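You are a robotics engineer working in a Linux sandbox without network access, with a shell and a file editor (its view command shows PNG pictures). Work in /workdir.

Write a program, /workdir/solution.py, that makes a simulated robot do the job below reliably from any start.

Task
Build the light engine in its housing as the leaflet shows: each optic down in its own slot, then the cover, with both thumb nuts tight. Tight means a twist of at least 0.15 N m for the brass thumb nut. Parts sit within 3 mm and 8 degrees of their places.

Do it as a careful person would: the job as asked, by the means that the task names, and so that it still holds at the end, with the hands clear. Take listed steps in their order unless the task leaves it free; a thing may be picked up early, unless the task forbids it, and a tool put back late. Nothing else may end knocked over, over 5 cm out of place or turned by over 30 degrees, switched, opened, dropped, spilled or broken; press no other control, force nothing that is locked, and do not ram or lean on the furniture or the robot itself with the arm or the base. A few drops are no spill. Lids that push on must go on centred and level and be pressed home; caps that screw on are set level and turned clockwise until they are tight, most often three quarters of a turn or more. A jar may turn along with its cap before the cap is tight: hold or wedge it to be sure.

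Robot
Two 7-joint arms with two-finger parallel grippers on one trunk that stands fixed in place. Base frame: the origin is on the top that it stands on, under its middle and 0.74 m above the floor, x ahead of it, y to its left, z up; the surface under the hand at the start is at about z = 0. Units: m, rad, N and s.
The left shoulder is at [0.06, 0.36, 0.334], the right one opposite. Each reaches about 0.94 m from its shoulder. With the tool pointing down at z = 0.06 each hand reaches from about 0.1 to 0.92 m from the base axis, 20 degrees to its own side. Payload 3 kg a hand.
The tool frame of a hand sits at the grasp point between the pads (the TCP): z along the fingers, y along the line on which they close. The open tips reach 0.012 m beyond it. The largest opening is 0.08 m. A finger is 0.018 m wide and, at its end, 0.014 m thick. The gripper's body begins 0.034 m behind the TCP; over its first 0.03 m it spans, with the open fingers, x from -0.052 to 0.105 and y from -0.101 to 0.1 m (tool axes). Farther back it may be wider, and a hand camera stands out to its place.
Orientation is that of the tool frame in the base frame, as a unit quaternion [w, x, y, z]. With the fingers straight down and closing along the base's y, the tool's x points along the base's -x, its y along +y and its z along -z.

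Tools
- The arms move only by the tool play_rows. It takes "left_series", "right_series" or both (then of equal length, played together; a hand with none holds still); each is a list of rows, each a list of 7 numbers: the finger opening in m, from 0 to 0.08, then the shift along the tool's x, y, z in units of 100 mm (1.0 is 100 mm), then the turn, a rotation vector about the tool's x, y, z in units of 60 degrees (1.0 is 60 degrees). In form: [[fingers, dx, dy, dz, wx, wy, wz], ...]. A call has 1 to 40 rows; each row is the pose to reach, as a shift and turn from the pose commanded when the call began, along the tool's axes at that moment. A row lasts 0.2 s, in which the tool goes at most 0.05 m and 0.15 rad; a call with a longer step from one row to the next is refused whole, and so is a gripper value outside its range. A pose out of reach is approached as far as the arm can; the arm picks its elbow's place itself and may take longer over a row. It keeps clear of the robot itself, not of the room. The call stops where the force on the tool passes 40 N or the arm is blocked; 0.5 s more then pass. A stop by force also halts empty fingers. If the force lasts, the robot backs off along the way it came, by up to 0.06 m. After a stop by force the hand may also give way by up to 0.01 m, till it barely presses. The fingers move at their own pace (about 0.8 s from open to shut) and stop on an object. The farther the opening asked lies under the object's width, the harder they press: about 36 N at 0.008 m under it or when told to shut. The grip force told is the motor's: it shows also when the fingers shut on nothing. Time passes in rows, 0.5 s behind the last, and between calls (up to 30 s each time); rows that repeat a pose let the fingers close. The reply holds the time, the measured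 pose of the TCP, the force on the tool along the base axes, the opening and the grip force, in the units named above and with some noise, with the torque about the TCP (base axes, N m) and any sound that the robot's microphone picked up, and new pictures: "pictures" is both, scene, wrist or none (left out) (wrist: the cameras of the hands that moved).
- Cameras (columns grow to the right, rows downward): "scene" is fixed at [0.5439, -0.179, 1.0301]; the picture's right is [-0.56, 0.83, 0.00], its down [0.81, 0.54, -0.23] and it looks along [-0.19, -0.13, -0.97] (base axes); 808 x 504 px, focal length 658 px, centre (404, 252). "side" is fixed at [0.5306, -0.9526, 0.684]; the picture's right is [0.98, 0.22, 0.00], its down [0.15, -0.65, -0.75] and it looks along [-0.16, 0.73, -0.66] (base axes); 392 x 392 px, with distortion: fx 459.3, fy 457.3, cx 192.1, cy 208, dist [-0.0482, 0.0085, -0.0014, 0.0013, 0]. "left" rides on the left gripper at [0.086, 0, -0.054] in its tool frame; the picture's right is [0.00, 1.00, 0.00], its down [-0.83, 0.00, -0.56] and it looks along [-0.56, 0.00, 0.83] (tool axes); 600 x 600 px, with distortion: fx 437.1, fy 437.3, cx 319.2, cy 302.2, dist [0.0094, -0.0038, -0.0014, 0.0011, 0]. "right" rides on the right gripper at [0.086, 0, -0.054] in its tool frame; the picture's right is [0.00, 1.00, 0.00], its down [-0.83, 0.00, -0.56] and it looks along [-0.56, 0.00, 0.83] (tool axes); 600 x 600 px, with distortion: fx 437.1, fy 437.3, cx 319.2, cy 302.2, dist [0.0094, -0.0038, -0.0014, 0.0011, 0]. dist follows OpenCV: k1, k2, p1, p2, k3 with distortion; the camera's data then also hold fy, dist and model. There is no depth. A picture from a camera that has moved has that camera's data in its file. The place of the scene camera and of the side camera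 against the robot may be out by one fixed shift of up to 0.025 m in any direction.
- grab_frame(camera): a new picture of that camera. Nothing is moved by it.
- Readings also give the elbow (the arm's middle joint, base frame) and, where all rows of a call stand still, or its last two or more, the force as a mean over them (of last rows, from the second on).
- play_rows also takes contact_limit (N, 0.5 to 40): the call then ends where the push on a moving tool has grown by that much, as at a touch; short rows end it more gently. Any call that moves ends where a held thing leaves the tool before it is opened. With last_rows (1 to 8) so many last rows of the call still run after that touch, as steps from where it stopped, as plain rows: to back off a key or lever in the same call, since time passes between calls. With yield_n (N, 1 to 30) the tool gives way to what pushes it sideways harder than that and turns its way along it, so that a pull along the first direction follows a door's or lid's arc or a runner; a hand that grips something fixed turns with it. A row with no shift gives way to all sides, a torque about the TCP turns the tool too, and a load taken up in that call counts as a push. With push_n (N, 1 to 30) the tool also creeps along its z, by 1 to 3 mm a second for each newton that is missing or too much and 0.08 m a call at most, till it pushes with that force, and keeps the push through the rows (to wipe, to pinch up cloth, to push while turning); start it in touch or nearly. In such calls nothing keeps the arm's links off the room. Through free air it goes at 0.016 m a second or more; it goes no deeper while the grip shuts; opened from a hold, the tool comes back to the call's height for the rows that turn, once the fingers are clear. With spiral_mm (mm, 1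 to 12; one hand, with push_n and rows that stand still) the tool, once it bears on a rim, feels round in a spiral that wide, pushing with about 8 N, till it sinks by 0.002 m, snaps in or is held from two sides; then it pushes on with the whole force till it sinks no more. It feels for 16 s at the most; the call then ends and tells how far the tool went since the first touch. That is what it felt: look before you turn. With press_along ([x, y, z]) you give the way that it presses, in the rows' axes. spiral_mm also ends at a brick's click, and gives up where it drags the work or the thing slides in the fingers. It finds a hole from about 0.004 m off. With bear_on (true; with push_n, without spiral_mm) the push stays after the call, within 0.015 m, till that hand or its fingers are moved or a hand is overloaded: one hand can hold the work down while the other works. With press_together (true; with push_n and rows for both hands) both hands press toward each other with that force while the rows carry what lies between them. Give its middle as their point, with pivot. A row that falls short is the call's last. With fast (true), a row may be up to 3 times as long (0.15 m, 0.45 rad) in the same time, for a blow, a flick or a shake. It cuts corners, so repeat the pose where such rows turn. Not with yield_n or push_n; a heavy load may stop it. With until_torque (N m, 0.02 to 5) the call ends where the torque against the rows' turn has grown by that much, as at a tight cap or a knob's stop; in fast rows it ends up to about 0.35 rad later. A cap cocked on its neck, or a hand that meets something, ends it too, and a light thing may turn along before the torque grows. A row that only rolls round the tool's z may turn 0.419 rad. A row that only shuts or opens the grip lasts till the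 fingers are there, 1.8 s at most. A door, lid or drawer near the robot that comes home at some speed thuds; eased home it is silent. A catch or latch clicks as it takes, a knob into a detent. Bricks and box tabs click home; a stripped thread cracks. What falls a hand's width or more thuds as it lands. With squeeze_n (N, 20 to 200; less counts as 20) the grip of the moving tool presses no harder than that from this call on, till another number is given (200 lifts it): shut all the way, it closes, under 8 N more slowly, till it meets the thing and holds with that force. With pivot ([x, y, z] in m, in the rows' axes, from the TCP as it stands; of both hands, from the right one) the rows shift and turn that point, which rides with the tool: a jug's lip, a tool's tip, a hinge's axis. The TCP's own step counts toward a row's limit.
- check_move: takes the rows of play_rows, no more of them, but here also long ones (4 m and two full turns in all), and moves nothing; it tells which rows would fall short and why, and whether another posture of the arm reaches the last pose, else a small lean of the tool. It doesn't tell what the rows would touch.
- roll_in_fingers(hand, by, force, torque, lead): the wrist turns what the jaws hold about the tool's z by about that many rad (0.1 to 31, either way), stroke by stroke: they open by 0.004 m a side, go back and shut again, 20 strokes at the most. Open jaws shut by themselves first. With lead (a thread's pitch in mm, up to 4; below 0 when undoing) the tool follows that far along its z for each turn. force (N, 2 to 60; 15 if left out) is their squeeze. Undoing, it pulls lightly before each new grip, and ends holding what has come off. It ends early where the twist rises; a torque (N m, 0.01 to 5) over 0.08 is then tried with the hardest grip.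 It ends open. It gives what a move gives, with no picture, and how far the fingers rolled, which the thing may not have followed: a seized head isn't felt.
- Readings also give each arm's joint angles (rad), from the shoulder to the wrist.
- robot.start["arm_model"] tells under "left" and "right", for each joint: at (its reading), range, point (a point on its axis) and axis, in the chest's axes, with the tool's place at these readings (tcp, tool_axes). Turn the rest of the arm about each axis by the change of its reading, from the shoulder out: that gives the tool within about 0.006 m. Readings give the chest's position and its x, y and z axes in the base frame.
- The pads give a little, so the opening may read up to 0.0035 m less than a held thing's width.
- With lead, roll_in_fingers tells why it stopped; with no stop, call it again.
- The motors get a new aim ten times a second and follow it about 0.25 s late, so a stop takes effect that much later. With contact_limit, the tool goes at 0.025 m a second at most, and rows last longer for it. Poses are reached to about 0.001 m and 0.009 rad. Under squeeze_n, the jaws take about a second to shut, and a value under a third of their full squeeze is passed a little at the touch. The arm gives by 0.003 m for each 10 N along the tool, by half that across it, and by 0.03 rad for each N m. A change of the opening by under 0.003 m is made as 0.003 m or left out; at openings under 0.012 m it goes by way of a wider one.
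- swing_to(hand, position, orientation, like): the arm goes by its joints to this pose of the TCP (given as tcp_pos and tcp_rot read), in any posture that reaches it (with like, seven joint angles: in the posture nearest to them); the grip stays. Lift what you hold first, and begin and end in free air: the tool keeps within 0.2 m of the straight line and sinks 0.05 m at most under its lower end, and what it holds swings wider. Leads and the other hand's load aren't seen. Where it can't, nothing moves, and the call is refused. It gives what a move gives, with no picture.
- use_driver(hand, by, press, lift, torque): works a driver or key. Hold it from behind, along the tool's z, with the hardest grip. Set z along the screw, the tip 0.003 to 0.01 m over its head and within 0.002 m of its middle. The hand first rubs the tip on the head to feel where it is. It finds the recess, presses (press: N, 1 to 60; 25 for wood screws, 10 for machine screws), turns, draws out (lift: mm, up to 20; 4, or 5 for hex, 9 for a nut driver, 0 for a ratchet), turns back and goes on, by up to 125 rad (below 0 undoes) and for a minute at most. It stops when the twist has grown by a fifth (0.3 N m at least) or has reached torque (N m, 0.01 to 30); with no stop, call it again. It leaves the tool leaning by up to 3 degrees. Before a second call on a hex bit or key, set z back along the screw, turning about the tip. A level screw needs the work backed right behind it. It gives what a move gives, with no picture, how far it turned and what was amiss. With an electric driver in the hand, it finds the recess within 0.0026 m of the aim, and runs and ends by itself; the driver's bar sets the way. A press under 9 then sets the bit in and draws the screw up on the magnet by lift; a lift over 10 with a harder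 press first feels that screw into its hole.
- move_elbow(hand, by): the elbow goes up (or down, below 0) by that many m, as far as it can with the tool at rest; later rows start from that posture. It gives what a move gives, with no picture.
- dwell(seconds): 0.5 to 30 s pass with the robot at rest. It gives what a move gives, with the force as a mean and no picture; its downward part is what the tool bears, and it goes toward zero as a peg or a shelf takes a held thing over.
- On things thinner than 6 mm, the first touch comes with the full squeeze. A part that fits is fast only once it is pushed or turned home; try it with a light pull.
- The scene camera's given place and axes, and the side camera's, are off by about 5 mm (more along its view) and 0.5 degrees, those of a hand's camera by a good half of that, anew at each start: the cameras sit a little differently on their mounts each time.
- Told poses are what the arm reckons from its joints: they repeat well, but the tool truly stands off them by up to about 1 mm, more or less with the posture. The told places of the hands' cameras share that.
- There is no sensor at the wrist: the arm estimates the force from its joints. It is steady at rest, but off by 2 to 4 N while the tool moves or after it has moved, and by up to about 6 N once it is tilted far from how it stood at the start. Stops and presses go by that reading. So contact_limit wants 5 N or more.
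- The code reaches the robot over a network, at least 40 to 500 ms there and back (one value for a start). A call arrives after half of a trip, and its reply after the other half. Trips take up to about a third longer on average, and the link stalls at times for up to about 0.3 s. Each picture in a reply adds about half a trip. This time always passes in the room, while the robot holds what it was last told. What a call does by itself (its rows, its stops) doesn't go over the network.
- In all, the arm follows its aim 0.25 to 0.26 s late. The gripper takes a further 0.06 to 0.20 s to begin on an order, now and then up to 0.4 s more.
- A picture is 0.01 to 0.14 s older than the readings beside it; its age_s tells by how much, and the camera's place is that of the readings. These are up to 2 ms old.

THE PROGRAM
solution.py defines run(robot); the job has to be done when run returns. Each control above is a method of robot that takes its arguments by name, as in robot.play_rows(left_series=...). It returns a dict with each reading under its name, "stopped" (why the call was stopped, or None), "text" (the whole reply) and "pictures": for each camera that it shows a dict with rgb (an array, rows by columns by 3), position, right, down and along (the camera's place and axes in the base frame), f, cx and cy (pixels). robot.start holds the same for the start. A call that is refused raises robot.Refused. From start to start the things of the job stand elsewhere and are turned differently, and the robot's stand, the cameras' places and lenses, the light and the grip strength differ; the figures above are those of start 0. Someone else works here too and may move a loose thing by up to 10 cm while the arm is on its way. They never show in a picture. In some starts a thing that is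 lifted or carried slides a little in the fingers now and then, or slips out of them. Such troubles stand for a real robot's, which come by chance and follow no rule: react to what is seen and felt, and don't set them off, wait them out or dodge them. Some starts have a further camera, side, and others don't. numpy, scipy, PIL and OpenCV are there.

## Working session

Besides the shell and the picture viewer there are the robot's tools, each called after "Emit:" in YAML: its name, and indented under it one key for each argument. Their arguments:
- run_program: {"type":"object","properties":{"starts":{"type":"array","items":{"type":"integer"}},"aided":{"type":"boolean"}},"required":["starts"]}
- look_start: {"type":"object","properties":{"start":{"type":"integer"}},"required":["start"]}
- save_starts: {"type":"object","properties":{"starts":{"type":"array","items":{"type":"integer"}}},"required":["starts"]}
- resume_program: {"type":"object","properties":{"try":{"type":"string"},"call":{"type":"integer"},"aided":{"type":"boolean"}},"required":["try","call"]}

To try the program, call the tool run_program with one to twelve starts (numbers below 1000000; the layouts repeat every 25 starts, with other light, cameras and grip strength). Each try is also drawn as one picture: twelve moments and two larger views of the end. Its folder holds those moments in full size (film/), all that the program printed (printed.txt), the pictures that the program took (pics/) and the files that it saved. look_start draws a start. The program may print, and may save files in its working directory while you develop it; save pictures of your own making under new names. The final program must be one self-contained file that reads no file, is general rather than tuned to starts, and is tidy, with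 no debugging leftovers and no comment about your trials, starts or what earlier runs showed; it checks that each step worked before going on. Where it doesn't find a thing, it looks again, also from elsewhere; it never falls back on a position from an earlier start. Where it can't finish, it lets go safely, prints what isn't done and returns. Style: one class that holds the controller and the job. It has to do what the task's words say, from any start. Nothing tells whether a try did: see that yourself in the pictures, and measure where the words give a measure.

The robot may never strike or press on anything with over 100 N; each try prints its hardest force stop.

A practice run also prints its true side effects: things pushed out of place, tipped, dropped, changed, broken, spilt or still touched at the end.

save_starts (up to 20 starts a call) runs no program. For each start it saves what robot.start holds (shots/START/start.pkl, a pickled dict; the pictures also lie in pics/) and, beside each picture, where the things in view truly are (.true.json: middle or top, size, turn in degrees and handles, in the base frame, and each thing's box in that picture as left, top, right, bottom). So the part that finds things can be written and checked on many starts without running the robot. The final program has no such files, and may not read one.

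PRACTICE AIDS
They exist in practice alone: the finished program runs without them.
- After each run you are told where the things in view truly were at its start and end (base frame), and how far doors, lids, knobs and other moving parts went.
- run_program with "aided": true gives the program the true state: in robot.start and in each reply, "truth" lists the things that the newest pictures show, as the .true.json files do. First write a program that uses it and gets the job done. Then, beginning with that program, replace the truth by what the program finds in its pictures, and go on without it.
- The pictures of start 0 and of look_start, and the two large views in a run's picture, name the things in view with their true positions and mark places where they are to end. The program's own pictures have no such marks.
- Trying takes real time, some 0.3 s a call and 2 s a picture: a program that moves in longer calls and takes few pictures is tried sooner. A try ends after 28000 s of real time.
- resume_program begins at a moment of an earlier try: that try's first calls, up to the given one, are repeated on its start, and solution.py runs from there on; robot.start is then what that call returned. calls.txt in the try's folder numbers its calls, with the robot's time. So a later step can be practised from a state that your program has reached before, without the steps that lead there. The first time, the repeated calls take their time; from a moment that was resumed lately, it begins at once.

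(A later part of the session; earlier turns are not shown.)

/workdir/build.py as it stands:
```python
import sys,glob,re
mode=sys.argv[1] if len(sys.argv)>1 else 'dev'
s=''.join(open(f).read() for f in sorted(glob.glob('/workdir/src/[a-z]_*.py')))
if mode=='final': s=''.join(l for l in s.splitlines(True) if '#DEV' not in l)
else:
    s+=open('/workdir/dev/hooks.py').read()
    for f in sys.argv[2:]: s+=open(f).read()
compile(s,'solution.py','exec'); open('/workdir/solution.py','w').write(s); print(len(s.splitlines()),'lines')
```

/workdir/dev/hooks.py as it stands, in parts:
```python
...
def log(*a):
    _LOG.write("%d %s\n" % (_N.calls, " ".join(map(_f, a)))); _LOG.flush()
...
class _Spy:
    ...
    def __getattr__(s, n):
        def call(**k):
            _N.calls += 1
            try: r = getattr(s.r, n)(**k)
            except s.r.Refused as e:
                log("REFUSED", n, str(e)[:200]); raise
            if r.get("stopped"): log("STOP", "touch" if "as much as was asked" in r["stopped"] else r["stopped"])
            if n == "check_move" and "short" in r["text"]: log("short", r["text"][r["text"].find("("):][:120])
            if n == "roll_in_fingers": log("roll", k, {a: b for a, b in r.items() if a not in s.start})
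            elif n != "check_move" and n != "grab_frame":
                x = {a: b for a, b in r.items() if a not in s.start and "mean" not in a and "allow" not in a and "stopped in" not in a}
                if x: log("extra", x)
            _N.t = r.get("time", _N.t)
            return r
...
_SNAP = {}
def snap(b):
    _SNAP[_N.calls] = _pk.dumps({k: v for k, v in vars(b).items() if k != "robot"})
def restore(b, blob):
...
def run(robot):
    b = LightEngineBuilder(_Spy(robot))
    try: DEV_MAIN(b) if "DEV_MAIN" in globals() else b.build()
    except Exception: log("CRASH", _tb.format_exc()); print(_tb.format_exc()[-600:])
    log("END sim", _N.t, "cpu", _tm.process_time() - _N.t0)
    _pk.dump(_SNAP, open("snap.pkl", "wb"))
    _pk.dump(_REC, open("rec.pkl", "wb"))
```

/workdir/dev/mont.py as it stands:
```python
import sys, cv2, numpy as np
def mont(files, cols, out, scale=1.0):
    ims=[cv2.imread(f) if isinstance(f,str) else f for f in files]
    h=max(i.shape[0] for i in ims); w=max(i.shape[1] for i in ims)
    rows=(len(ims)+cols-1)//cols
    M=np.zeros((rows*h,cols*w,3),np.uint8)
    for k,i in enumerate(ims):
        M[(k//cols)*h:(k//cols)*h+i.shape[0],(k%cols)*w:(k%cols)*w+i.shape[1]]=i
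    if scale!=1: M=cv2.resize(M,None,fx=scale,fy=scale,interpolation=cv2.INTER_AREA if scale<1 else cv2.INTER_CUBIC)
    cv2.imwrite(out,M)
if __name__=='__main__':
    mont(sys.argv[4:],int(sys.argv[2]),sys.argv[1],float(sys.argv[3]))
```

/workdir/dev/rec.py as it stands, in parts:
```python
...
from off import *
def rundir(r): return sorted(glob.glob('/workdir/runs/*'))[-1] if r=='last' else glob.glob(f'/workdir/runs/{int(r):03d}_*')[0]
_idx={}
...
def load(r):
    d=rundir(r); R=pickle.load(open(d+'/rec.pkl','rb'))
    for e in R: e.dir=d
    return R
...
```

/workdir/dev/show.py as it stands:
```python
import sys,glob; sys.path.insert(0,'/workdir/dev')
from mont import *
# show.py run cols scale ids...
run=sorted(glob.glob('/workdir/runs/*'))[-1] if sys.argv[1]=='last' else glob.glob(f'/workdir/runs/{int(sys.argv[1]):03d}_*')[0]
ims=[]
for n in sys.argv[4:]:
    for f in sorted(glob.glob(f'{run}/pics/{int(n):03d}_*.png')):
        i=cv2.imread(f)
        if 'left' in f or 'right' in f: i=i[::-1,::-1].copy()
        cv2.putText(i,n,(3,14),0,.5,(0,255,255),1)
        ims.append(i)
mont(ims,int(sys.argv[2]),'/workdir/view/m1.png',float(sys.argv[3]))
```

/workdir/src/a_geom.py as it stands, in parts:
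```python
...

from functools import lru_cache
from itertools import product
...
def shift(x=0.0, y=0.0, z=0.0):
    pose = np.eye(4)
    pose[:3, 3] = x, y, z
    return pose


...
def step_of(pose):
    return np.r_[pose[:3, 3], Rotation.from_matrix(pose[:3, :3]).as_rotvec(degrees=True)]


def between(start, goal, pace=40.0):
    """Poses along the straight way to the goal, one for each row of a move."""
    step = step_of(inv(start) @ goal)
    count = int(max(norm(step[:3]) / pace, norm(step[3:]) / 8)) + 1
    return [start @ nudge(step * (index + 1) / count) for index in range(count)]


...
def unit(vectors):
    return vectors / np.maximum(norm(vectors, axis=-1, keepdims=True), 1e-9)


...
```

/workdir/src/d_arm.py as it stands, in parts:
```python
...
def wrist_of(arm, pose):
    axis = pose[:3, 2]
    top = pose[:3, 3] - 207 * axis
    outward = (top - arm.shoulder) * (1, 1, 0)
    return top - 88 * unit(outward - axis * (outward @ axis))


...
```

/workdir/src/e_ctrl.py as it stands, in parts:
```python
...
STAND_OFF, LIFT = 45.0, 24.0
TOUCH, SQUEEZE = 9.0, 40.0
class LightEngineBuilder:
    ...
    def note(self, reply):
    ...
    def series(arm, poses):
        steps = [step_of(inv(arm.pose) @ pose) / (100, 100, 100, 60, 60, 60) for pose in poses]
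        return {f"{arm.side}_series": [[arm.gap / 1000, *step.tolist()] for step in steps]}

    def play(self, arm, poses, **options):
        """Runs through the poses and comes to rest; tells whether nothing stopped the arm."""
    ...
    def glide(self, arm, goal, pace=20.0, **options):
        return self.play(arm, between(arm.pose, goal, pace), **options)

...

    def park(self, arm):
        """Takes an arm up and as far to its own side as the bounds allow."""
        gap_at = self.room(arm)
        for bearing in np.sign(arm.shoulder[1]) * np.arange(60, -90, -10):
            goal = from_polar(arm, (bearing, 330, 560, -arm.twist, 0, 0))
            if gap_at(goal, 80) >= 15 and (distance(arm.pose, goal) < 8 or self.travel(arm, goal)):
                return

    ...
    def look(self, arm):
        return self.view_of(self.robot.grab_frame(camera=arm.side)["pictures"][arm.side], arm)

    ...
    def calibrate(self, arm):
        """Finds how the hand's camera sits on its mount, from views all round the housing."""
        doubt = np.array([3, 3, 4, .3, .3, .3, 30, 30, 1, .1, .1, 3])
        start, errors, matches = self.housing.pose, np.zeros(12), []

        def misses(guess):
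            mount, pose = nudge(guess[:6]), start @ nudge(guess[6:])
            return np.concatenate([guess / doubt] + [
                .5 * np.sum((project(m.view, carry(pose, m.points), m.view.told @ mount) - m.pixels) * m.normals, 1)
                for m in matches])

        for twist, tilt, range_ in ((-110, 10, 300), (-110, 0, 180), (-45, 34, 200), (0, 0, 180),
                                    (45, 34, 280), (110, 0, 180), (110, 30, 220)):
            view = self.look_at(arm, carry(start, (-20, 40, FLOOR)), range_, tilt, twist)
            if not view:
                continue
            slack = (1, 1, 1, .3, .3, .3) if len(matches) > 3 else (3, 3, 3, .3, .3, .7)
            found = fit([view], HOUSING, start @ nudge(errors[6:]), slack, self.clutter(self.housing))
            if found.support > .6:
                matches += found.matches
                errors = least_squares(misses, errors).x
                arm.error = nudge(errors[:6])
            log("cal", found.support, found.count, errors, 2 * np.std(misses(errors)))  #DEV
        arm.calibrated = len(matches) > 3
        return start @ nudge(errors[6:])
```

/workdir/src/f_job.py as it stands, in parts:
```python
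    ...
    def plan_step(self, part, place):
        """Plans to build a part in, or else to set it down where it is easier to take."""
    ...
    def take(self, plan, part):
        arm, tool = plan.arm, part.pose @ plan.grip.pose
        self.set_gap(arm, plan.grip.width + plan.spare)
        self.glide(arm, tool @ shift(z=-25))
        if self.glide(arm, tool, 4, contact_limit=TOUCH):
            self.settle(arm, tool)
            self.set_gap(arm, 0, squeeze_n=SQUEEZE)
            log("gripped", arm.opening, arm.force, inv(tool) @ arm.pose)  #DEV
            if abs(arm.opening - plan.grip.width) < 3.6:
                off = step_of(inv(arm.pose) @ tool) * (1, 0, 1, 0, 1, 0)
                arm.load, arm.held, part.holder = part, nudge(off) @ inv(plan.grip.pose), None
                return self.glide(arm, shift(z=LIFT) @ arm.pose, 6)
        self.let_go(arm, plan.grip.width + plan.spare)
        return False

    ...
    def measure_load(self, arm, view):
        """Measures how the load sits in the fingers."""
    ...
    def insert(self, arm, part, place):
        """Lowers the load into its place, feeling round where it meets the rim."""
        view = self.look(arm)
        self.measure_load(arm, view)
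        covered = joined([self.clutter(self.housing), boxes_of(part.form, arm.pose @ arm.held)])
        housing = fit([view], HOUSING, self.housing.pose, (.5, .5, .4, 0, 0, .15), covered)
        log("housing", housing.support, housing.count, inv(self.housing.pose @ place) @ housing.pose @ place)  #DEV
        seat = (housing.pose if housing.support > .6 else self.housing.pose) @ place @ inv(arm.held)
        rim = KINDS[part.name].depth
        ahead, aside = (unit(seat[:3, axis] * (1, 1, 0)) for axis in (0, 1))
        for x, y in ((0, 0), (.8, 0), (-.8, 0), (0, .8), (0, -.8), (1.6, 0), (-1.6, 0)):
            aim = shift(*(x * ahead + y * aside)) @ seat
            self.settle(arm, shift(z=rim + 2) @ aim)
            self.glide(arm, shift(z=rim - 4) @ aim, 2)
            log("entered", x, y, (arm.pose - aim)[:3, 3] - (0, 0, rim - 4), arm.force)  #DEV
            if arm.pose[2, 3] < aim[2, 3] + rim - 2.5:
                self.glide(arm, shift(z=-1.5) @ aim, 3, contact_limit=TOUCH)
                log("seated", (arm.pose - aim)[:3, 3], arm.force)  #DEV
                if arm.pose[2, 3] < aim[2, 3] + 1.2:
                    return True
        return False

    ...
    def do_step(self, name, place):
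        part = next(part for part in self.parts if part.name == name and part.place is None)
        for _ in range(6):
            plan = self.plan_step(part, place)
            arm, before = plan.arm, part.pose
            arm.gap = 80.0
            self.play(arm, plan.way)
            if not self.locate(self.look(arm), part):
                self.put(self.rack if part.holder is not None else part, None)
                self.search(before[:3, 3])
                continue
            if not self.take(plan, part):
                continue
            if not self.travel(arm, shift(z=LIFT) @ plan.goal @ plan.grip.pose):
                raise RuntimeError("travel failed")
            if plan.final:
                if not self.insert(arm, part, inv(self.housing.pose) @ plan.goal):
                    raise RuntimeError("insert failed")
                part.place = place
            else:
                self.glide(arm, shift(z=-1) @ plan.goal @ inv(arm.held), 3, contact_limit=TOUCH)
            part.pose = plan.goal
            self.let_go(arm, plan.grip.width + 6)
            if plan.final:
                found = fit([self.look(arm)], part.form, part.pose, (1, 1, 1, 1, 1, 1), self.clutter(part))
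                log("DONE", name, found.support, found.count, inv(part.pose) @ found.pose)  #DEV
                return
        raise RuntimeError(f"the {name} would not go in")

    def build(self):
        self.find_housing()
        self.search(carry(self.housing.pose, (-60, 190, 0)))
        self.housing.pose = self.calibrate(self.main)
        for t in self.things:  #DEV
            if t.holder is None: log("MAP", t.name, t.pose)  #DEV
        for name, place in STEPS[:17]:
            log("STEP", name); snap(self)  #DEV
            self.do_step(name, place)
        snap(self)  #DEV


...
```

Emit:
run_program:
  starts: [6,10]

```text
start 6: the program ran to its end; ended at 401 s after 283 calls; force stops 3, the hardest at 60 N; side effects: optics split0 is still touched; picture: runs/008_start6/film.png
truly, at the start (base frame, m): ultraviolet filter middle [0.555, -0.405, 0.027], turned -40.0 degrees; lens array middle [0.493, -0.478, 0.027], turned -40.0 degrees; lens array middle [0.564, -0.496, 0.027], turned -40.0 degrees; polarising converter middle [0.626, -0.423, 0.027], turned -40.0 degrees; condenser middle [0.502, -0.569, 0.027], turned -40.0 degrees; yellow colour splitter middle [0.543, -0.521, 0.027], turned -40.0 degrees; pink colour splitter middle [0.513, -0.454, 0.027], turned -40.0 degrees; fold mirror middle [0.452, -0.527, 0.027], turned -40.0 degrees; fold mirror middle [0.605, -0.447, 0.027], turned -40.0 degrees; fold mirror middle [0.575, -0.38, 0.027], turned -40.0 degrees; relay lens middle [0.534, -0.429, 0.027], turned -40.0 degrees; blue picture panel middle [0.585, -0.472, 0.034], turned -40.0 degrees; green picture panel middle [0.472, -0.502, 0.034], turned -40.0 degrees; red picture panel middle [0.523, -0.545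, 0.034], turned -40.0 degrees; cross prism middle [0.411, -0.114, 0.017], turned -153.0 degrees; flanged objective middle [0.345, -0.046, 0.02], turned 106.0 degrees
truly, at the end (base frame, m): ultraviolet filter middle [0.555, -0.405, 0.027], turned -40.0 degrees; lens array middle [0.493, -0.478, 0.027], turned -40.0 degrees; lens array middle [0.564, -0.496, 0.027], turned -40.0 degrees; polarising converter middle [0.626, -0.423, 0.027], turned -40.0 degrees; condenser middle [0.502, -0.569, 0.027], turned -40.0 degrees; yellow colour splitter middle [0.379, -0.192, 0.045], turned 90.0 degrees; pink colour splitter middle [0.417, -0.237, 0.031], turned -90.0 degrees; fold mirror middle [0.331, -0.248, 0.031], turned -90.0 degrees; fold mirror middle [0.454, -0.274, 0.031], turned -90.0 degrees; fold mirror middle [0.406, -0.323, 0.031], turned 0.0 degrees; relay lens middle [0.429, -0.298, 0.031], turned -45.0 degrees; blue picture panel middle [0.351, -0.268, 0.038], turned 45.0 degrees; green picture panel middle [0.386, -0.268, 0.038], turned -45.0 degrees; red picture panel middle [0.386, -0.302, 0.038], turned 45.0 degrees; cross prism middle [0.369, -0.285, 0.029], turned -135.0 degrees; flanged objective middle [0.345, -0.046, 0.02], turned 106.0 degrees
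Traceback (most recent call last):
  File "solution.py", line 1170, in run
    try: DEV_MAIN(b) if "DEV_MAIN" in globals() else b.build()
                                                     ~~~~~~~^^
  File "solution.py", line 1104, in build
    self.do_step(name, place)
    ~~~~~~~~~~~~^^^^^^^^^^^^^
  File "solution.py", line 1084, in do_step
    raise RuntimeError("insert failed")
RuntimeError: insert failed

start 10: the program ran to its end; ended at 317 s after 249 calls; force stops 1, the hardest at 40 N; side effects: none; picture: runs/008_start10/film.png
truly, at the start (base frame, m): ultraviolet filter middle [0.493, -0.424, 0.027], turned -30.0 degrees; lens array middle [0.445, -0.507, 0.027], turned -30.0 degrees; lens array middle [0.518, -0.512, 0.027], turned -30.0 degrees; polarising converter middle [0.566, -0.43, 0.027], turned -30.0 degrees; condenser middle [0.469, -0.595, 0.027], turned -30.0 degrees; yellow colour splitter middle [0.502, -0.54, 0.027], turned -30.0 degrees; pink colour splitter middle [0.461, -0.479, 0.027], turned -30.0 degrees; fold mirror middle [0.412, -0.562, 0.027], turned -30.0 degrees; fold mirror middle [0.55, -0.457, 0.027], turned -30.0 degrees; fold mirror middle [0.509, -0.396, 0.027], turned -30.0 degrees; relay lens middle [0.477, -0.452, 0.027], turned -30.0 degrees; blue picture panel middle [0.534, -0.485, 0.034], turned -30.0 degrees; green picture panel middle [0.429, -0.534, 0.034], turned -30.0 degrees; red picture panel middle [0.485, -0.568, 0.034], turned -30.0 degrees; cross prism middle [0.476, -0.157, 0.017], turned -77.0 degrees; flanged objective middle [0.329, -0.444, 0.02], turned 22.0 degrees
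truly, at the end (base frame, m): ultraviolet filter middle [0.493, -0.424, 0.027], turned -30.0 degrees; lens array middle [0.444, -0.507, 0.027], turned -30.0 degrees; lens array middle [0.518, -0.512, 0.027], turned -30.0 degrees; polarising converter middle [0.566, -0.429, 0.027], turned -30.0 degrees; condenser middle [0.469, -0.595, 0.027], turned -30.0 degrees; yellow colour splitter middle [0.485, -0.553, 0.018], turned -123.0 degrees; pink colour splitter middle [0.417, -0.237, 0.031], turned 90.0 degrees; fold mirror middle [0.331, -0.247, 0.031], turned 90.0 degrees; fold mirror middle [0.454, -0.274, 0.031], turned -90.0 degrees; fold mirror middle [0.405, -0.323, 0.031], turned 0.0 degrees; relay lens middle [0.43, -0.298, 0.031], turned -45.0 degrees; blue picture panel middle [0.351, -0.268, 0.038], turned 45.0 degrees; green picture panel middle [0.385, -0.268, 0.038], turned -45.0 degrees; red picture panel middle [0.385, -0.302, 0.038], turned 45.0 degrees; cross prism middle [0.369, -0.285, 0.029], turned -45.0 degrees; flanged objective middle [0.329, -0.444, 0.02], turned 22.0 degrees
Traceback (most recent call last):
  File "solution.py", line 1170, in run
    try: DEV_MAIN(b) if "DEV_MAIN" in globals() else b.build()
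                                                     ~~~~~~~^^
  File "solution.py", line 1104, in build
    self.do_step(name, place)
    ~~~~~~~~~~~~^^^^^^^^^^^^^
  File "solution.py", line 1081, in do_step
    raise RuntimeError("travel failed")
RuntimeError: travel failed
```

```bash
cd /workdir; for r in runs/008* runs/009*; do grep -E "^[0-9]+ (STEP|entered|seated|held|CRASH|END|REFUSED|short|STOP [^t]|extra)" $r/log.txt | cut -c1-130 | head -90; done
```

```text
37 STEP prism
51 held 0.99 166 [-0.11 0.08 0.04 | -0.00 -0.00 0.01]
55 entered 0 0 [-0.16 0.18 -0.18] [-0.40 -0.10 -0.70]
56 seated [0.14 0.28 -0.08] [-1.80 0.50 3.40]
59 STEP red panel
73 held 0.97 147 [0.00 0.08 0.02 | 0.00 -0.02 0.04]
77 entered 0 0 [0.14 0.01 0.47] [0.10 0.50 -0.80]
78 seated [-0.36 0.31 -0.53] [0.10 -0.20 0.50]
81 STEP green panel
95 held 0.69 151 [0.20 -0.22 -0.09 | 0.02 0.01 0.00]
99 entered 0 0 [0.08 -0.04 0.07] [0.70 0.30 -0.10]
100 STOP stopped in row 6 (right hand): the force on the tool passed its limit at 40 N (the readings are from after the stop); the
100 extra {'stops so far': '1, the hardest at 40 N'}
100 seated [0.08 -0.24 -0.03] [-0.10 0.00 0.10]
101 extra {'stops so far': '1, the hardest at 40 N'}
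102 extra {'stops so far': '1, the hardest at 40 N'}
103 STEP blue panel
105 extra {'stops so far': '1, the hardest at 40 N'}
107 extra {'stops so far': '1, the hardest at 40 N'}
108 extra {'stops so far': '1, the hardest at 40 N'}
109 extra {'stops so far': '1, the hardest at 40 N'}
110 extra {'stops so far': '1, the hardest at 40 N'}
111 extra {'stops so far': '1, the hardest at 40 N'}
112 extra {'stops so far': '1, the hardest at 40 N'}
113 extra {'stops so far': '1, the hardest at 40 N'}
114 extra {'stops so far': '1, the hardest at 40 N'}
116 extra {'stops so far': '1, the hardest at 40 N'}
117 held 0.55 149 [0.07 0.16 0.08 | -0.04 -0.01 -0.04]
117 held 0.80 148 [0.14 1.12 0.03 | 0.47 -0.15 0.43]
118 extra {'stops so far': '1, the hardest at 40 N'}
119 extra {'stops so far': '1, the hardest at 40 N'}
120 extra {'stops so far': '1, the hardest at 40 N'}
121 extra {'stops so far': '1, the hardest at 40 N'}
121 entered 0 0 [-0.57 0.14 -0.43] [-0.80 1.60 -0.20]
122 extra {'stops so far': '1, the hardest at 40 N'}
122 seated [-0.37 -0.16 -0.33] [-0.40 -0.30 -0.30]
123 extra {'stops so far': '1, the hardest at 40 N'}
124 extra {'stops so far': '1, the hardest at 40 N'}
125 STEP mirror
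127 extra {'stops so far': '1, the hardest at 40 N'}
128 extra {'stops so far': '1, the hardest at 40 N'}
130 extra {'stops so far': '1, the hardest at 40 N'}
131 extra {'stops so far': '1, the hardest at 40 N'}
132 extra {'stops so far': '1, the hardest at 40 N'}
133 extra {'stops so far': '1, the hardest at 40 N'}
134 extra {'stops so far': '1, the hardest at 40 N'}
135 extra {'stops so far': '1, the hardest at 40 N'}
136 extra {'stops so far': '1, the hardest at 40 N'}
137 extra {'stops so far': '1, the hardest at 40 N'}
139 extra {'stops so far': '1, the hardest at 40 N'}
140 extra {'stops so far': '1, the hardest at 40 N'}
141 held 0.79 135 [0.00 0.15 0.00 | -0.03 -0.00 -0.09]
142 extra {'stops so far': '1, the hardest at 40 N'}
143 extra {'stops so far': '1, the hardest at 40 N'}
144 extra {'stops so far': '1, the hardest at 40 N'}
145 extra {'stops so far': '1, the hardest at 40 N'}
145 entered 0 0 [-0.17 0.10 -0.57] [1.00 -1.30 1.90]
146 extra {'stops so far': '1, the hardest at 40 N'}
146 seated [0.13 -0.10 -0.17] [1.20 0.20 1.20]
147 extra {'stops so far': '1, the hardest at 40 N'}
148 extra {'stops so far': '1, the hardest at 40 N'}
149 STEP mirror
151 extra {'stops so far': '1, the hardest at 40 N'}
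153 extra {'stops so far': '1, the hardest at 40 N'}
154 extra {'stops so far': '1, the hardest at 40 N'}
155 extra {'stops so far': '1, the hardest at 40 N'}
156 extra {'stops so far': '1, the hardest at 40 N'}
157 extra {'stops so far': '1, the hardest at 40 N'}
158 extra {'stops so far': '1, the hardest at 40 N'}
159 extra {'stops so far': '1, the hardest at 40 N'}
160 extra {'stops so far': '1, the hardest at 40 N'}
162 extra {'stops so far': '1, the hardest at 40 N'}
163 held 0.92 115 [-0.08 -0.23 -0.07 | -0.04 -0.01 0.05]
164 extra {'stops so far': '1, the hardest at 40 N'}
165 extra {'stops so far': '1, the hardest at 40 N'}
166 extra {'stops so far': '1, the hardest at 40 N'}
167 extra {'stops so far': '1, the hardest at 40 N'}
167 entered 0 0 [-0.36 -0.23 0.39] [-0.10 -0.90 0.70]
168 extra {'stops so far': '1, the hardest at 40 N'}
168 seated [-0.36 -0.13 -0.21] [0.10 0.50 0.90]
169 extra {'stops so far': '1, the hardest at 40 N'}
170 extra {'stops so far': '1, the hardest at 40 N'}
171 STEP mirror
173 extra {'stops so far': '1, the hardest at 40 N'}
175 extra {'stops so far': '1, the hardest at 40 N'}
176 extra {'stops so far': '1, the hardest at 40 N'}
177 extra {'stops so far': '1, the hardest at 40 N'}
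178 extra {'stops so far': '1, the hardest at 40 N'}
179 extra {'stops so far': '1, the hardest at 40 N'}
180 extra {'stops so far': '1, the hardest at 40 N'}
40 STEP prism
54 held 0.58 166 [-0.16 0.04 -0.05 | -0.00 0.01 0.06]
54 held 0.95 168 [-1.38 0.26 0.52 | 0.00 0.42 -0.03]
58 entered 0 0 [-0.68 -0.18 0.23] [-0.10 -1.80 -0.70]
59 seated [0.02 -0.48 0.53] [0.60 -0.80 0.60]
62 STEP red panel
76 held 0.98 147 [0.23 -0.23 -0.08 | -0.03 0.01 0.01]
80 entered 0 0 [0.04 0.27 0.27] [1.00 -0.90 0.70]
81 seated [0.44 0.27 -0.33] [0.00 0.50 2.70]
84 STEP green panel
98 held 0.72 146 [-0.18 -0.05 -0.02 | -0.00 -0.01 0.00]
102 entered 0 0 [0.29 0.38 -0.17] [0.60 0.20 1.20]
103 seated [0.39 0.38 0.23] [0.90 0.40 2.00]
106 STEP blue panel
120 held 0.67 157 [-0.04 0.05 0.04 | -0.02 0.00 -0.01]
124 entered 0 0 [0.38 -0.04 0.16] [-0.40 -1.30 0.80]
125 seated [0.08 -0.14 -0.04] [1.10 -0.60 0.00]
128 STEP mirror
142 held 0.79 137 [-0.01 -0.08 0.01 | 0.02 0.00 -0.09]
146 entered 0 0 [-0.59 -0.11 -0.13] [0.70 -0.10 1.10]
147 seated [0.11 0.39 -0.03] [-0.10 -0.70 6.50]
150 STEP mirror
164 held 0.77 115 [0.06 0.00 0.04 | -0.08 0.01 -0.05]
168 entered 0 0 [0.13 0.11 -0.03] [0.30 -0.10 0.10]
169 seated [0.43 0.01 -0.03] [1.10 0.80 1.40]
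172 STEP mirror
186 held 0.88 138 [0.33 0.04 0.04 | -0.04 -0.01 -0.01]
190 entered 0 0 [-0.09 0.34 -0.08] [0.60 -1.00 0.90]
191 seated [0.51 0.14 -0.48] [-0.20 -0.30 3.80]
194 STEP relay lens
208 held 0.71 87 [0.10 0.08 0.02 | -0.02 -0.01 -0.04]
212 entered 0 0 [0.38 -0.13 0.05] [1.50 1.20 1.90]
213 seated [0.08 0.07 -1.05] [3.00 0.00 3.30]
216 STEP pink splitter
230 held 0.96 116 [0.14 0.05 0.02 | -0.00 -0.00 0.02]
234 entered 0 0 [-0.21 -0.44 -0.03] [0.90 -1.60 0.60]
235 seated [0.19 -0.24 -0.23] [-0.20 -1.80 1.40]
238 STEP yellow splitter
239 short (row 17: joint 7 at its end (1 is at the shoulder); short by 0.005 m and 0.593 rad; another posture of the arm reaches t
240 short (row 17: the arm would meet the robot's body; short by 0.005 m and 0.593 rad; another posture of the arm reaches the las
241 short (row 17: joint 7 at its end (1 is at the shoulder); short by 0.005 m and 0.593 rad; another posture of the arm reaches t
255 held 0.54 112 [0.00 0.09 0.00 | -0.01 -0.00 0.03]
255 held 0.67 165 [-5.68 0.07 2.85 | -0.12 1.48 0.17]
259 entered 0 0 [0.08 0.04 5.88] [-3.80 -4.20 18.40]
263 entered 0.80 0 [0.88 -0.06 5.48] [-3.10 0.60 31.30]
267 STOP stopped in row 3 (right hand): the force on the tool passed its limit at 60 N (the readings are from after the stop); the
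267 extra {'stops so far': '1, the hardest at 60 N'}
267 entered -0.80 0 [-0.02 0.04 5.78] [0.00 -0.50 1.30]
268 extra {'stops so far': '1, the hardest at 60 N'}
269 extra {'stops so far': '1, the hardest at 60 N'}
270 extra {'stops so far': '1, the hardest at 60 N'}
271 STOP stopped in row 2 (right hand): the force on the tool passed its limit at 40 N (the readings are from after the stop); the
271 extra {'stops so far': '2, the hardest at 60 N'}
271 entered 0 0.80 [0.38 0.74 5.98] [0.70 0.10 0.30]
272 extra {'stops so far': '2, the hardest at 60 N'}
273 extra {'stops so far': '2, the hardest at 60 N'}
274 extra {'stops so far': '2, the hardest at 60 N'}
275 extra {'stops so far': '2, the hardest at 60 N'}
275 entered 0 -0.80 [0.38 -0.15 5.48] [-0.10 -2.80 13.40]
276 extra {'stops so far': '2, the hardest at 60 N'}
277 extra {'stops so far': '2, the hardest at 60 N'}
278 extra {'stops so far': '2, the hardest at 60 N'}
279 extra {'stops so far': '2, the hardest at 60 N'}
279 entered 1.60 0 [-0.12 -0.56 5.58] [-1.60 -4.00 24.20]
280 extra {'stops so far': '2, the hardest at 60 N'}
281 extra {'stops so far': '2, the hardest at 60 N'}
282 extra {'stops so far': '2, the hardest at 60 N'}
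283 STOP stopped in row 4 (right hand): the force on the tool passed its limit at 57 N (the readings are from after the stop); the
283 extra {'stops so far': '3, the hardest at 60 N'}
283 entered -1.60 0 [0.38 0.44 5.98] [0.60 -0.60 -0.10]
283 CRASH Traceback (most recent call last):
283 END sim 400.70 cpu 19.76grep: runs/009*/log.txt: No such file or directory
```

```bash
cd /workdir && python3 - <<'E'
p='dev/hooks.py'; s=open(p).read()
s=s.replace('and "allow" not in a','and "so far" not in a and "allow" not in a')
open(p,'w').write(s)
p='dev/rec.py'; s=open(p).read()
s=s.replace("""def rundir(r): return sorted(glob.glob('/workdir/runs/*'))[-1] if r=='last' else glob.glob(f'/workdir/runs/{int(r):03d}_*')[0]""","from mont import rundir").replace("[:3]}:","}:")
open(p,'w').write(s)
p='dev/mont.py'; s=open(p).read()
s=s.replace("def mont(","""import glob
def rundir(r):
    if r=='last': return sorted(glob.glob('/workdir/runs/*'))[-1]
    if '/' in r: return r
    a,_,b=r.partition('.'); return (glob.glob(f'/workdir/runs/{int(a):03d}_start{b}') if b else glob.glob(f'/workdir/runs/{int(a):03d}_*'))[0]
def mont(""",1)
open(p,'w').write(s)
p='dev/show.py'; s=open(p).read().splitlines()
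s=[("run=rundir(sys.argv[1])" if l.startswith('run=') else l) for l in s]
open(p,'w').write('\n'.join(s)+'\n')
E
grep -v "so far" runs/008_start6/log.txt | awk '$1>=236 && $1<=256' | cut -c1-220; tail -n 22 runs/008_start10/log.txt | head -9 | cut -c1-220; python3 dev/rec.py 8.6 3 450 245 255 117; cp view/m1.png view/m2.png; python3 dev/mont.py view/m1.png 1 1 view/m2.png runs/008_start10/film/11*
```

```text
238 DONE pink splitter 0.97 100 [0.30 1.08 0.69 | 1.98 0.16 0.42]
238 STEP yellow splitter
238 option right yellow splitter 18.01 [-0.00 0.00 31.00 | 180.00 0.00 -90.00] [True, True, True, True, True, True] [-18.38 509.40 38.92 23.30 -0.00 0.00] [26.67 356.68 42.94 108.47 -0.00 -0.07]
239 short (row 17: joint 7 at its end (1 is at the shoulder); short by 0.005 m and 0.593 rad; another posture of the arm reaches t
239 option right yellow splitter 21.01 [-0.00 3.00 31.00 | 180.00 0.00 -90.00] [True, True, True, True, True, True] [-18.07 510.52 38.92 22.99 -0.00 0.00] [26.89 354.00 42.94 108.25 -0.00 -0.07]
240 short (row 17: the arm would meet the robot's body; short by 0.005 m and 0.593 rad; another posture of the arm reaches the las
240 option right yellow splitter 21.01 [-0.00 -3.00 31.00 | 180.00 0.00 -90.00] [True, True, True, True, True, True] [-18.69 508.30 38.92 23.62 -0.00 0.00] [26.46 359.36 42.95 108.68 0.00 -0.07]
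241 short (row 17: joint 7 at its end (1 is at the shoulder); short by 0.005 m and 0.593 rad; another posture of the arm reaches t
241 option right yellow splitter 27.59 [-0.00 0.00 32.00 | -180.00 0.00 -180.00] [True, True, True, True, True, True] [-18.38 509.40 39.92 -66.70 -0.00 0.00] [26.67 356.68 43.94 18.47 -0.00 -0.07]
244 rack 0.87 563 [538.30 -475.09 -0.02 | 0.00 0.00 -40.07]
244 locate yellow splitter 0.96 109 [542.93 -520.77 7.98 | 0.00 0.00 -40.22] [-0.06 0.02 0.00 | 0.00 0.00 -0.15]
251 gripped 4.30 [-0.80 -0.40 1.00] [0.76 0.23 -1.12 | -0.18 0.19 0.13]
255 held 0.54 112 [0.00 0.09 0.00 | -0.01 -0.00 0.03]
255 held 0.67 165 [-5.68 0.07 2.85 | -0.12 1.48 0.17]
255 housing 0.96 441 [0.10 -0.36 -0.02 | -0.00 0.00 -0.03]
241 extra {'stops so far': '1, the hardest at 40 N'}
242 extra {'stops so far': '1, the hardest at 40 N'}
243 extra {'stops so far': '1, the hardest at 40 N'}
244 extra {'stops so far': '1, the hardest at 40 N'}
245 extra {'stops so far': '1, the hardest at 40 N'}
246 extra {'stops so far': '1, the hardest at 40 N'}
246 gripped 42.00 [-0.10 0.00 0.20] [-0.14 -0.26 -0.02 | 0.33 -0.34 -0.08]
247 extra {'stops so far': '1, the hardest at 40 N'}
249 STOP stopped in row 4 (right hand): the held thing left the tool; the commanded pose is now the measured oneTraceback (most recent call last):
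  File "/workdir/dev/rec.py", line 27, in <module>
    ims.append(crop(es[-1],size=int(sys.argv[3])))
                    ~~^^^^
IndexError: list index out of range
```

```bash
cd /workdir && python3 dev/rec.py 8.6 3 450 244 255 117; cp view/m1.png view/m2.png; python3 dev/mont.py view/m1.png 1 1 view/m2.png runs/008_start10/film/11*; tail -n 5 runs/008_start10/calls.txt; grep option runs/008_start10/log.txt | tail -1
```

```text
245 312.4 s play_rows
246 313.8 s play_rows
247 315.6 s play_rows
248 315.7 s check_move
249 317.2 s play_rows
237 option right yellow splitter 17.51 [0.00 -0.00 31.00 | -180.00 0.00 -90.00] [True, True, True, True, True, True] [-22.11 477.00 38.56 37.18 -0.00 0.00] [26.73 356.72 42.83 108.51 0.07 -0.01]Traceback (most recent call last):
  File "/workdir/dev/rec.py", line 27, in <module>
    ims.append(crop(es[-1],size=int(sys.argv[3])))
                    ~~^^^^
IndexError: list index out of range
```

View /workdir/view/m1.png

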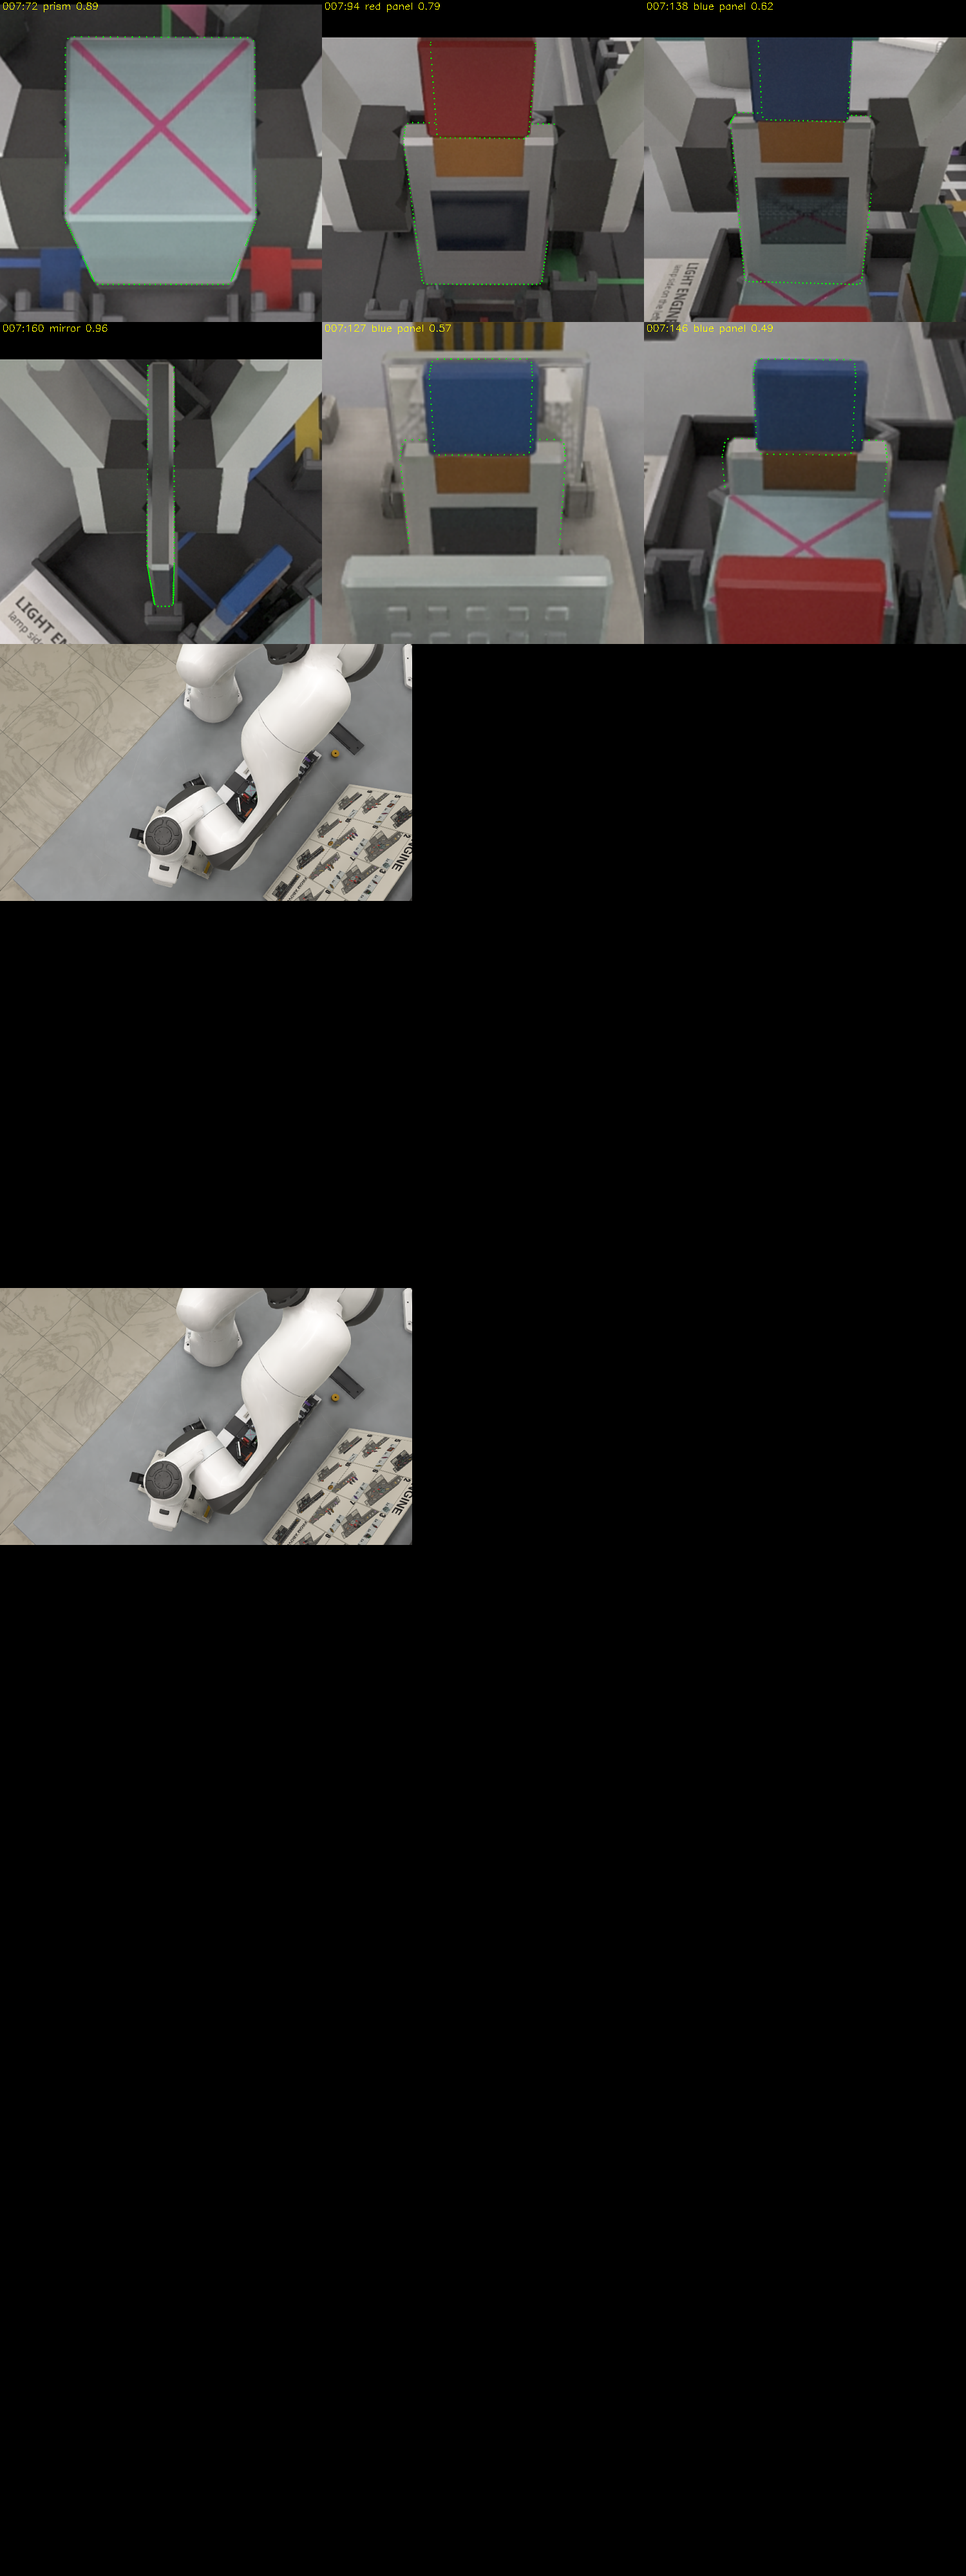

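```bash
cd /workdir && ls -la runs/008_start6 runs/008_start10; python3 -c "
import sys; sys.path.insert(0,'dev')
from rec import *
R=load('8.6'); print(R[0].dir,[(e.call,e.name) for e in R if e.op=='fit'][-12:])"
```

```text
runs/008_start10:
total 4376
drwxr-xr-x 4 agent agent    4096 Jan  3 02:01 .
drwxr-xr-x 9 agent agent    4096 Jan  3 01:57 ..
-rw-r--r-- 1 agent agent    5358 Jan  1  1970 calls.txt
drwxr-xr-x 2 agent agent    4096 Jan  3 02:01 film
-rw-r--r-- 1 agent agent 1503376 Jan  1  1970 film.png
-rw-r--r-- 1 agent agent   16925 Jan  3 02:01 log.txt
drwxr-xr-x 2 agent agent    4096 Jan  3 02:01 pics
-rw-r--r-- 1 agent agent     416 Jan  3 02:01 printed.txt
-rw-r--r-- 1 agent agent 1288770 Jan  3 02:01 rec.pkl
-rw-r--r-- 1 agent agent 1567587 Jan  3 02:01 snap.pkl
-rw-r--r-- 1 agent agent   58278 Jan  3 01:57 solution.py

runs/008_start6:
total 4448
drwxr-xr-x 4 agent agent    4096 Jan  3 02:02 .
drwxr-xr-x 9 agent agent    4096 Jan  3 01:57 ..
-rw-r--r-- 1 agent agent    6125 Jan  1  1970 calls.txt
drwxr-xr-x 2 agent agent    4096 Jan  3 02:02 film
-rw-r--r-- 1 agent agent 1501424 Jan  1  1970 film.png
-rw-r--r-- 1 agent agent   13260 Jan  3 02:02 log.txt
drwxr-xr-x 2 agent agent    4096 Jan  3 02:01 pics
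-rw-r--r-- 1 agent agent     416 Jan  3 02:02 printed.txt
-rw-r--r-- 1 agent agent 1372778 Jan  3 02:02 rec.pkl
-rw-r--r-- 1 agent agent 1567587 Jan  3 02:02 snap.pkl
-rw-r--r-- 1 agent agent   58278 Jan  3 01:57 solution.py
/workdir/runs/008_start6 [(208, 'housing'), (216, 'relay lens'), (219, 'rack'), (219, 'pink splitter'), (230, 'pink splitter'), (230, 'housing'), (238, 'pink splitter'), (244, 'rack'), (244, 'yellow splitter'), (255, 'yellow splitter'), (255, 'yellow splitter'), (255, 'housing')]
```

```bash
cd /workdir && python3 dev/rec.py 8.6 4 380 255 54 142 164 208 230 98 120
```

```text
(no output)
```

View /workdir/view/m1.png

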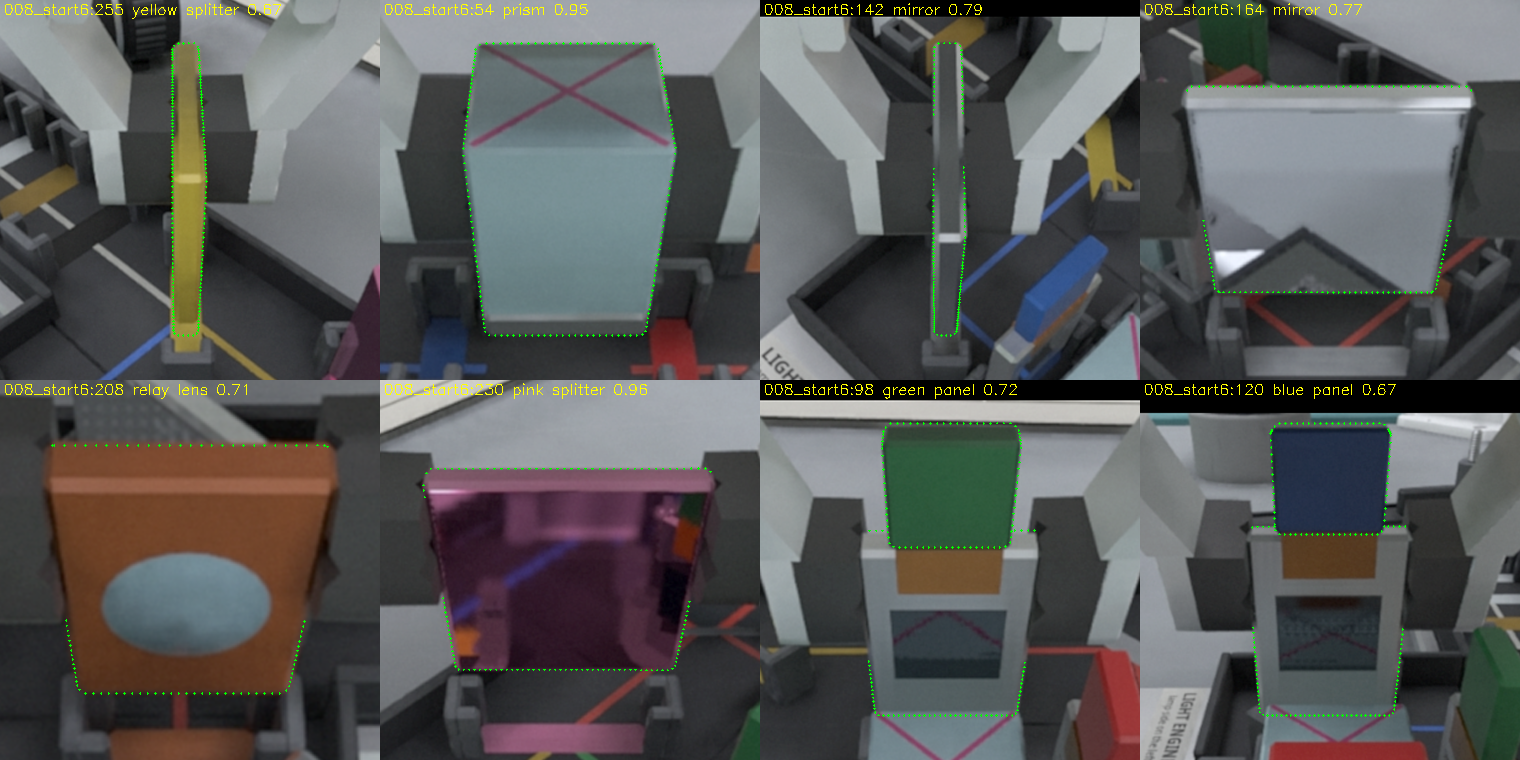

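```bash
cd /workdir && python3 - <<'E'
p='src/e_ctrl.py'; s=open(p).read()
s=s.replace('''        steps = [step_of(inv(arm.pose) @ pose) / (100, 100, 100, 60, 60, 60) for pose in poses]
        return {f"{arm.side}_series": [[arm.gap / 1000, *step.tolist()] for step in steps]}
''','''        rows, spin = [], np.zeros(3)
        for pose in poses:
            step = step_of(inv(arm.pose) @ pose)
            spin = min(step[3:], step[3:] - 360 * unit(step[3:]), key=lambda same: norm(same - spin))
            rows.append(np.r_[arm.gap / 1000, step[:3] / 100, spin / 60].tolist())
        return {f"{arm.side}_series": rows}
''')
s=s.replace('''    def park(self''','''    def raise_elbow(self, arm):
        """Brings back an elbow that has wandered to the side."""
        sideways = unit(np.cross(wrist_of(arm, arm.pose) - arm.shoulder, (0, 0, 1)))
        if abs((arm.elbow - arm.shoulder) @ sideways) > 50:
            log("elbow", (arm.elbow - arm.shoulder) @ sideways); was = arm.pose  #DEV
            with suppress(self.robot.Refused):
                self.note(self.robot.move_elbow(hand=arm.side, by=.1))
            log("elbow now", (arm.elbow - arm.shoulder) @ sideways, inv(was) @ arm.pose)  #DEV

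    def park(self''')
open(p,'w').write(s)
p='src/a_geom.py'; s=open(p).read()
s=s.replace('from functools','from contextlib import suppress\nfrom functools')
open(p,'w').write(s)
p='src/f_job.py'; s=open(p).read()
s=s.replace('''            if found.support > .6:
                arm.held = inv(arm.pose) @ found.pose
                return True
''','')
s=s.replace('''                return self.glide(arm, shift(z=LIFT) @ arm.pose, 6)''','''                self.measure_load(arm, self.look(arm))  #DEV
                return self.glide(arm, shift(z=LIFT) @ arm.pose, 6)''')
s=s.replace('''            self.glide(arm, shift(z=rim - 4) @ aim, 2)
''','''            self.glide(arm, shift(z=rim - 4) @ aim, 1.2, contact_limit=TOUCH)
''')
s=s.replace('''                self.glide(arm, shift(z=-1.5) @ aim, 3, contact_limit=TOUCH)
''','''                near = shift(z=2) @ aim
                self.play(arm, between(arm.pose, near, 3) + between(near, shift(z=-.7) @ aim, 1), contact_limit=TOUCH)
''')
s=s.replace('''            plan = self.plan_step(part, place)
''','''            self.raise_elbow(self.active)
            plan = self.plan_step(part, place)
''')
s=s.replace('''                if arm.pose[2, 3] < aim[2, 3] + 1.2:
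                    return True
''','''                if arm.pose[2, 3] < aim[2, 3] + 1.5:
                    return True
            if part.name == "nut":
                snap(self)  #DEV
                self.look(arm)
                raise RuntimeError("nut")
''').replace("STEPS[:17]","STEPS")
open(p,'w').write(s)
p='dev/hooks.py'; s=open(p).read()
s=s.replace('print(_tb.format_exc()[-600:])','print(_tb.format_exc().splitlines()[-1])')
s=s.replace('''    _SNAP[_N.calls] = _pk.dumps({k: v for k, v in vars(b).items() if k != "robot"})''','''    forms = [t.form for t in b.things]
    for t in b.things: t.form = None
    _SNAP[_N.calls] = _pk.dumps({k: v for k, v in vars(b).items() if k != "robot"})
    for t, f in zip(b.things, forms): t.form = f''')
open(p,'w').write(s)
E
cat > dev/lg.sh <<'E'
#!/bin/bash
# lg.sh run.start regex [from] [to]
d=$(python3 -c "import sys; sys.path.insert(0,'/workdir/dev'); from mont import rundir; print(rundir('$1'))")
grep -E "^[0-9]+ ($2)" $d/log.txt | awk -v a=${3:-0} -v b=${4:-99999} '$1>=a && $1<=b' | sed 's/-0\.00/0/g; s/0\.00/0/g' | cut -c1-${W:-170}
E
chmod +x dev/lg.sh; python3 build.py dev
```

```text
1195 lines
```

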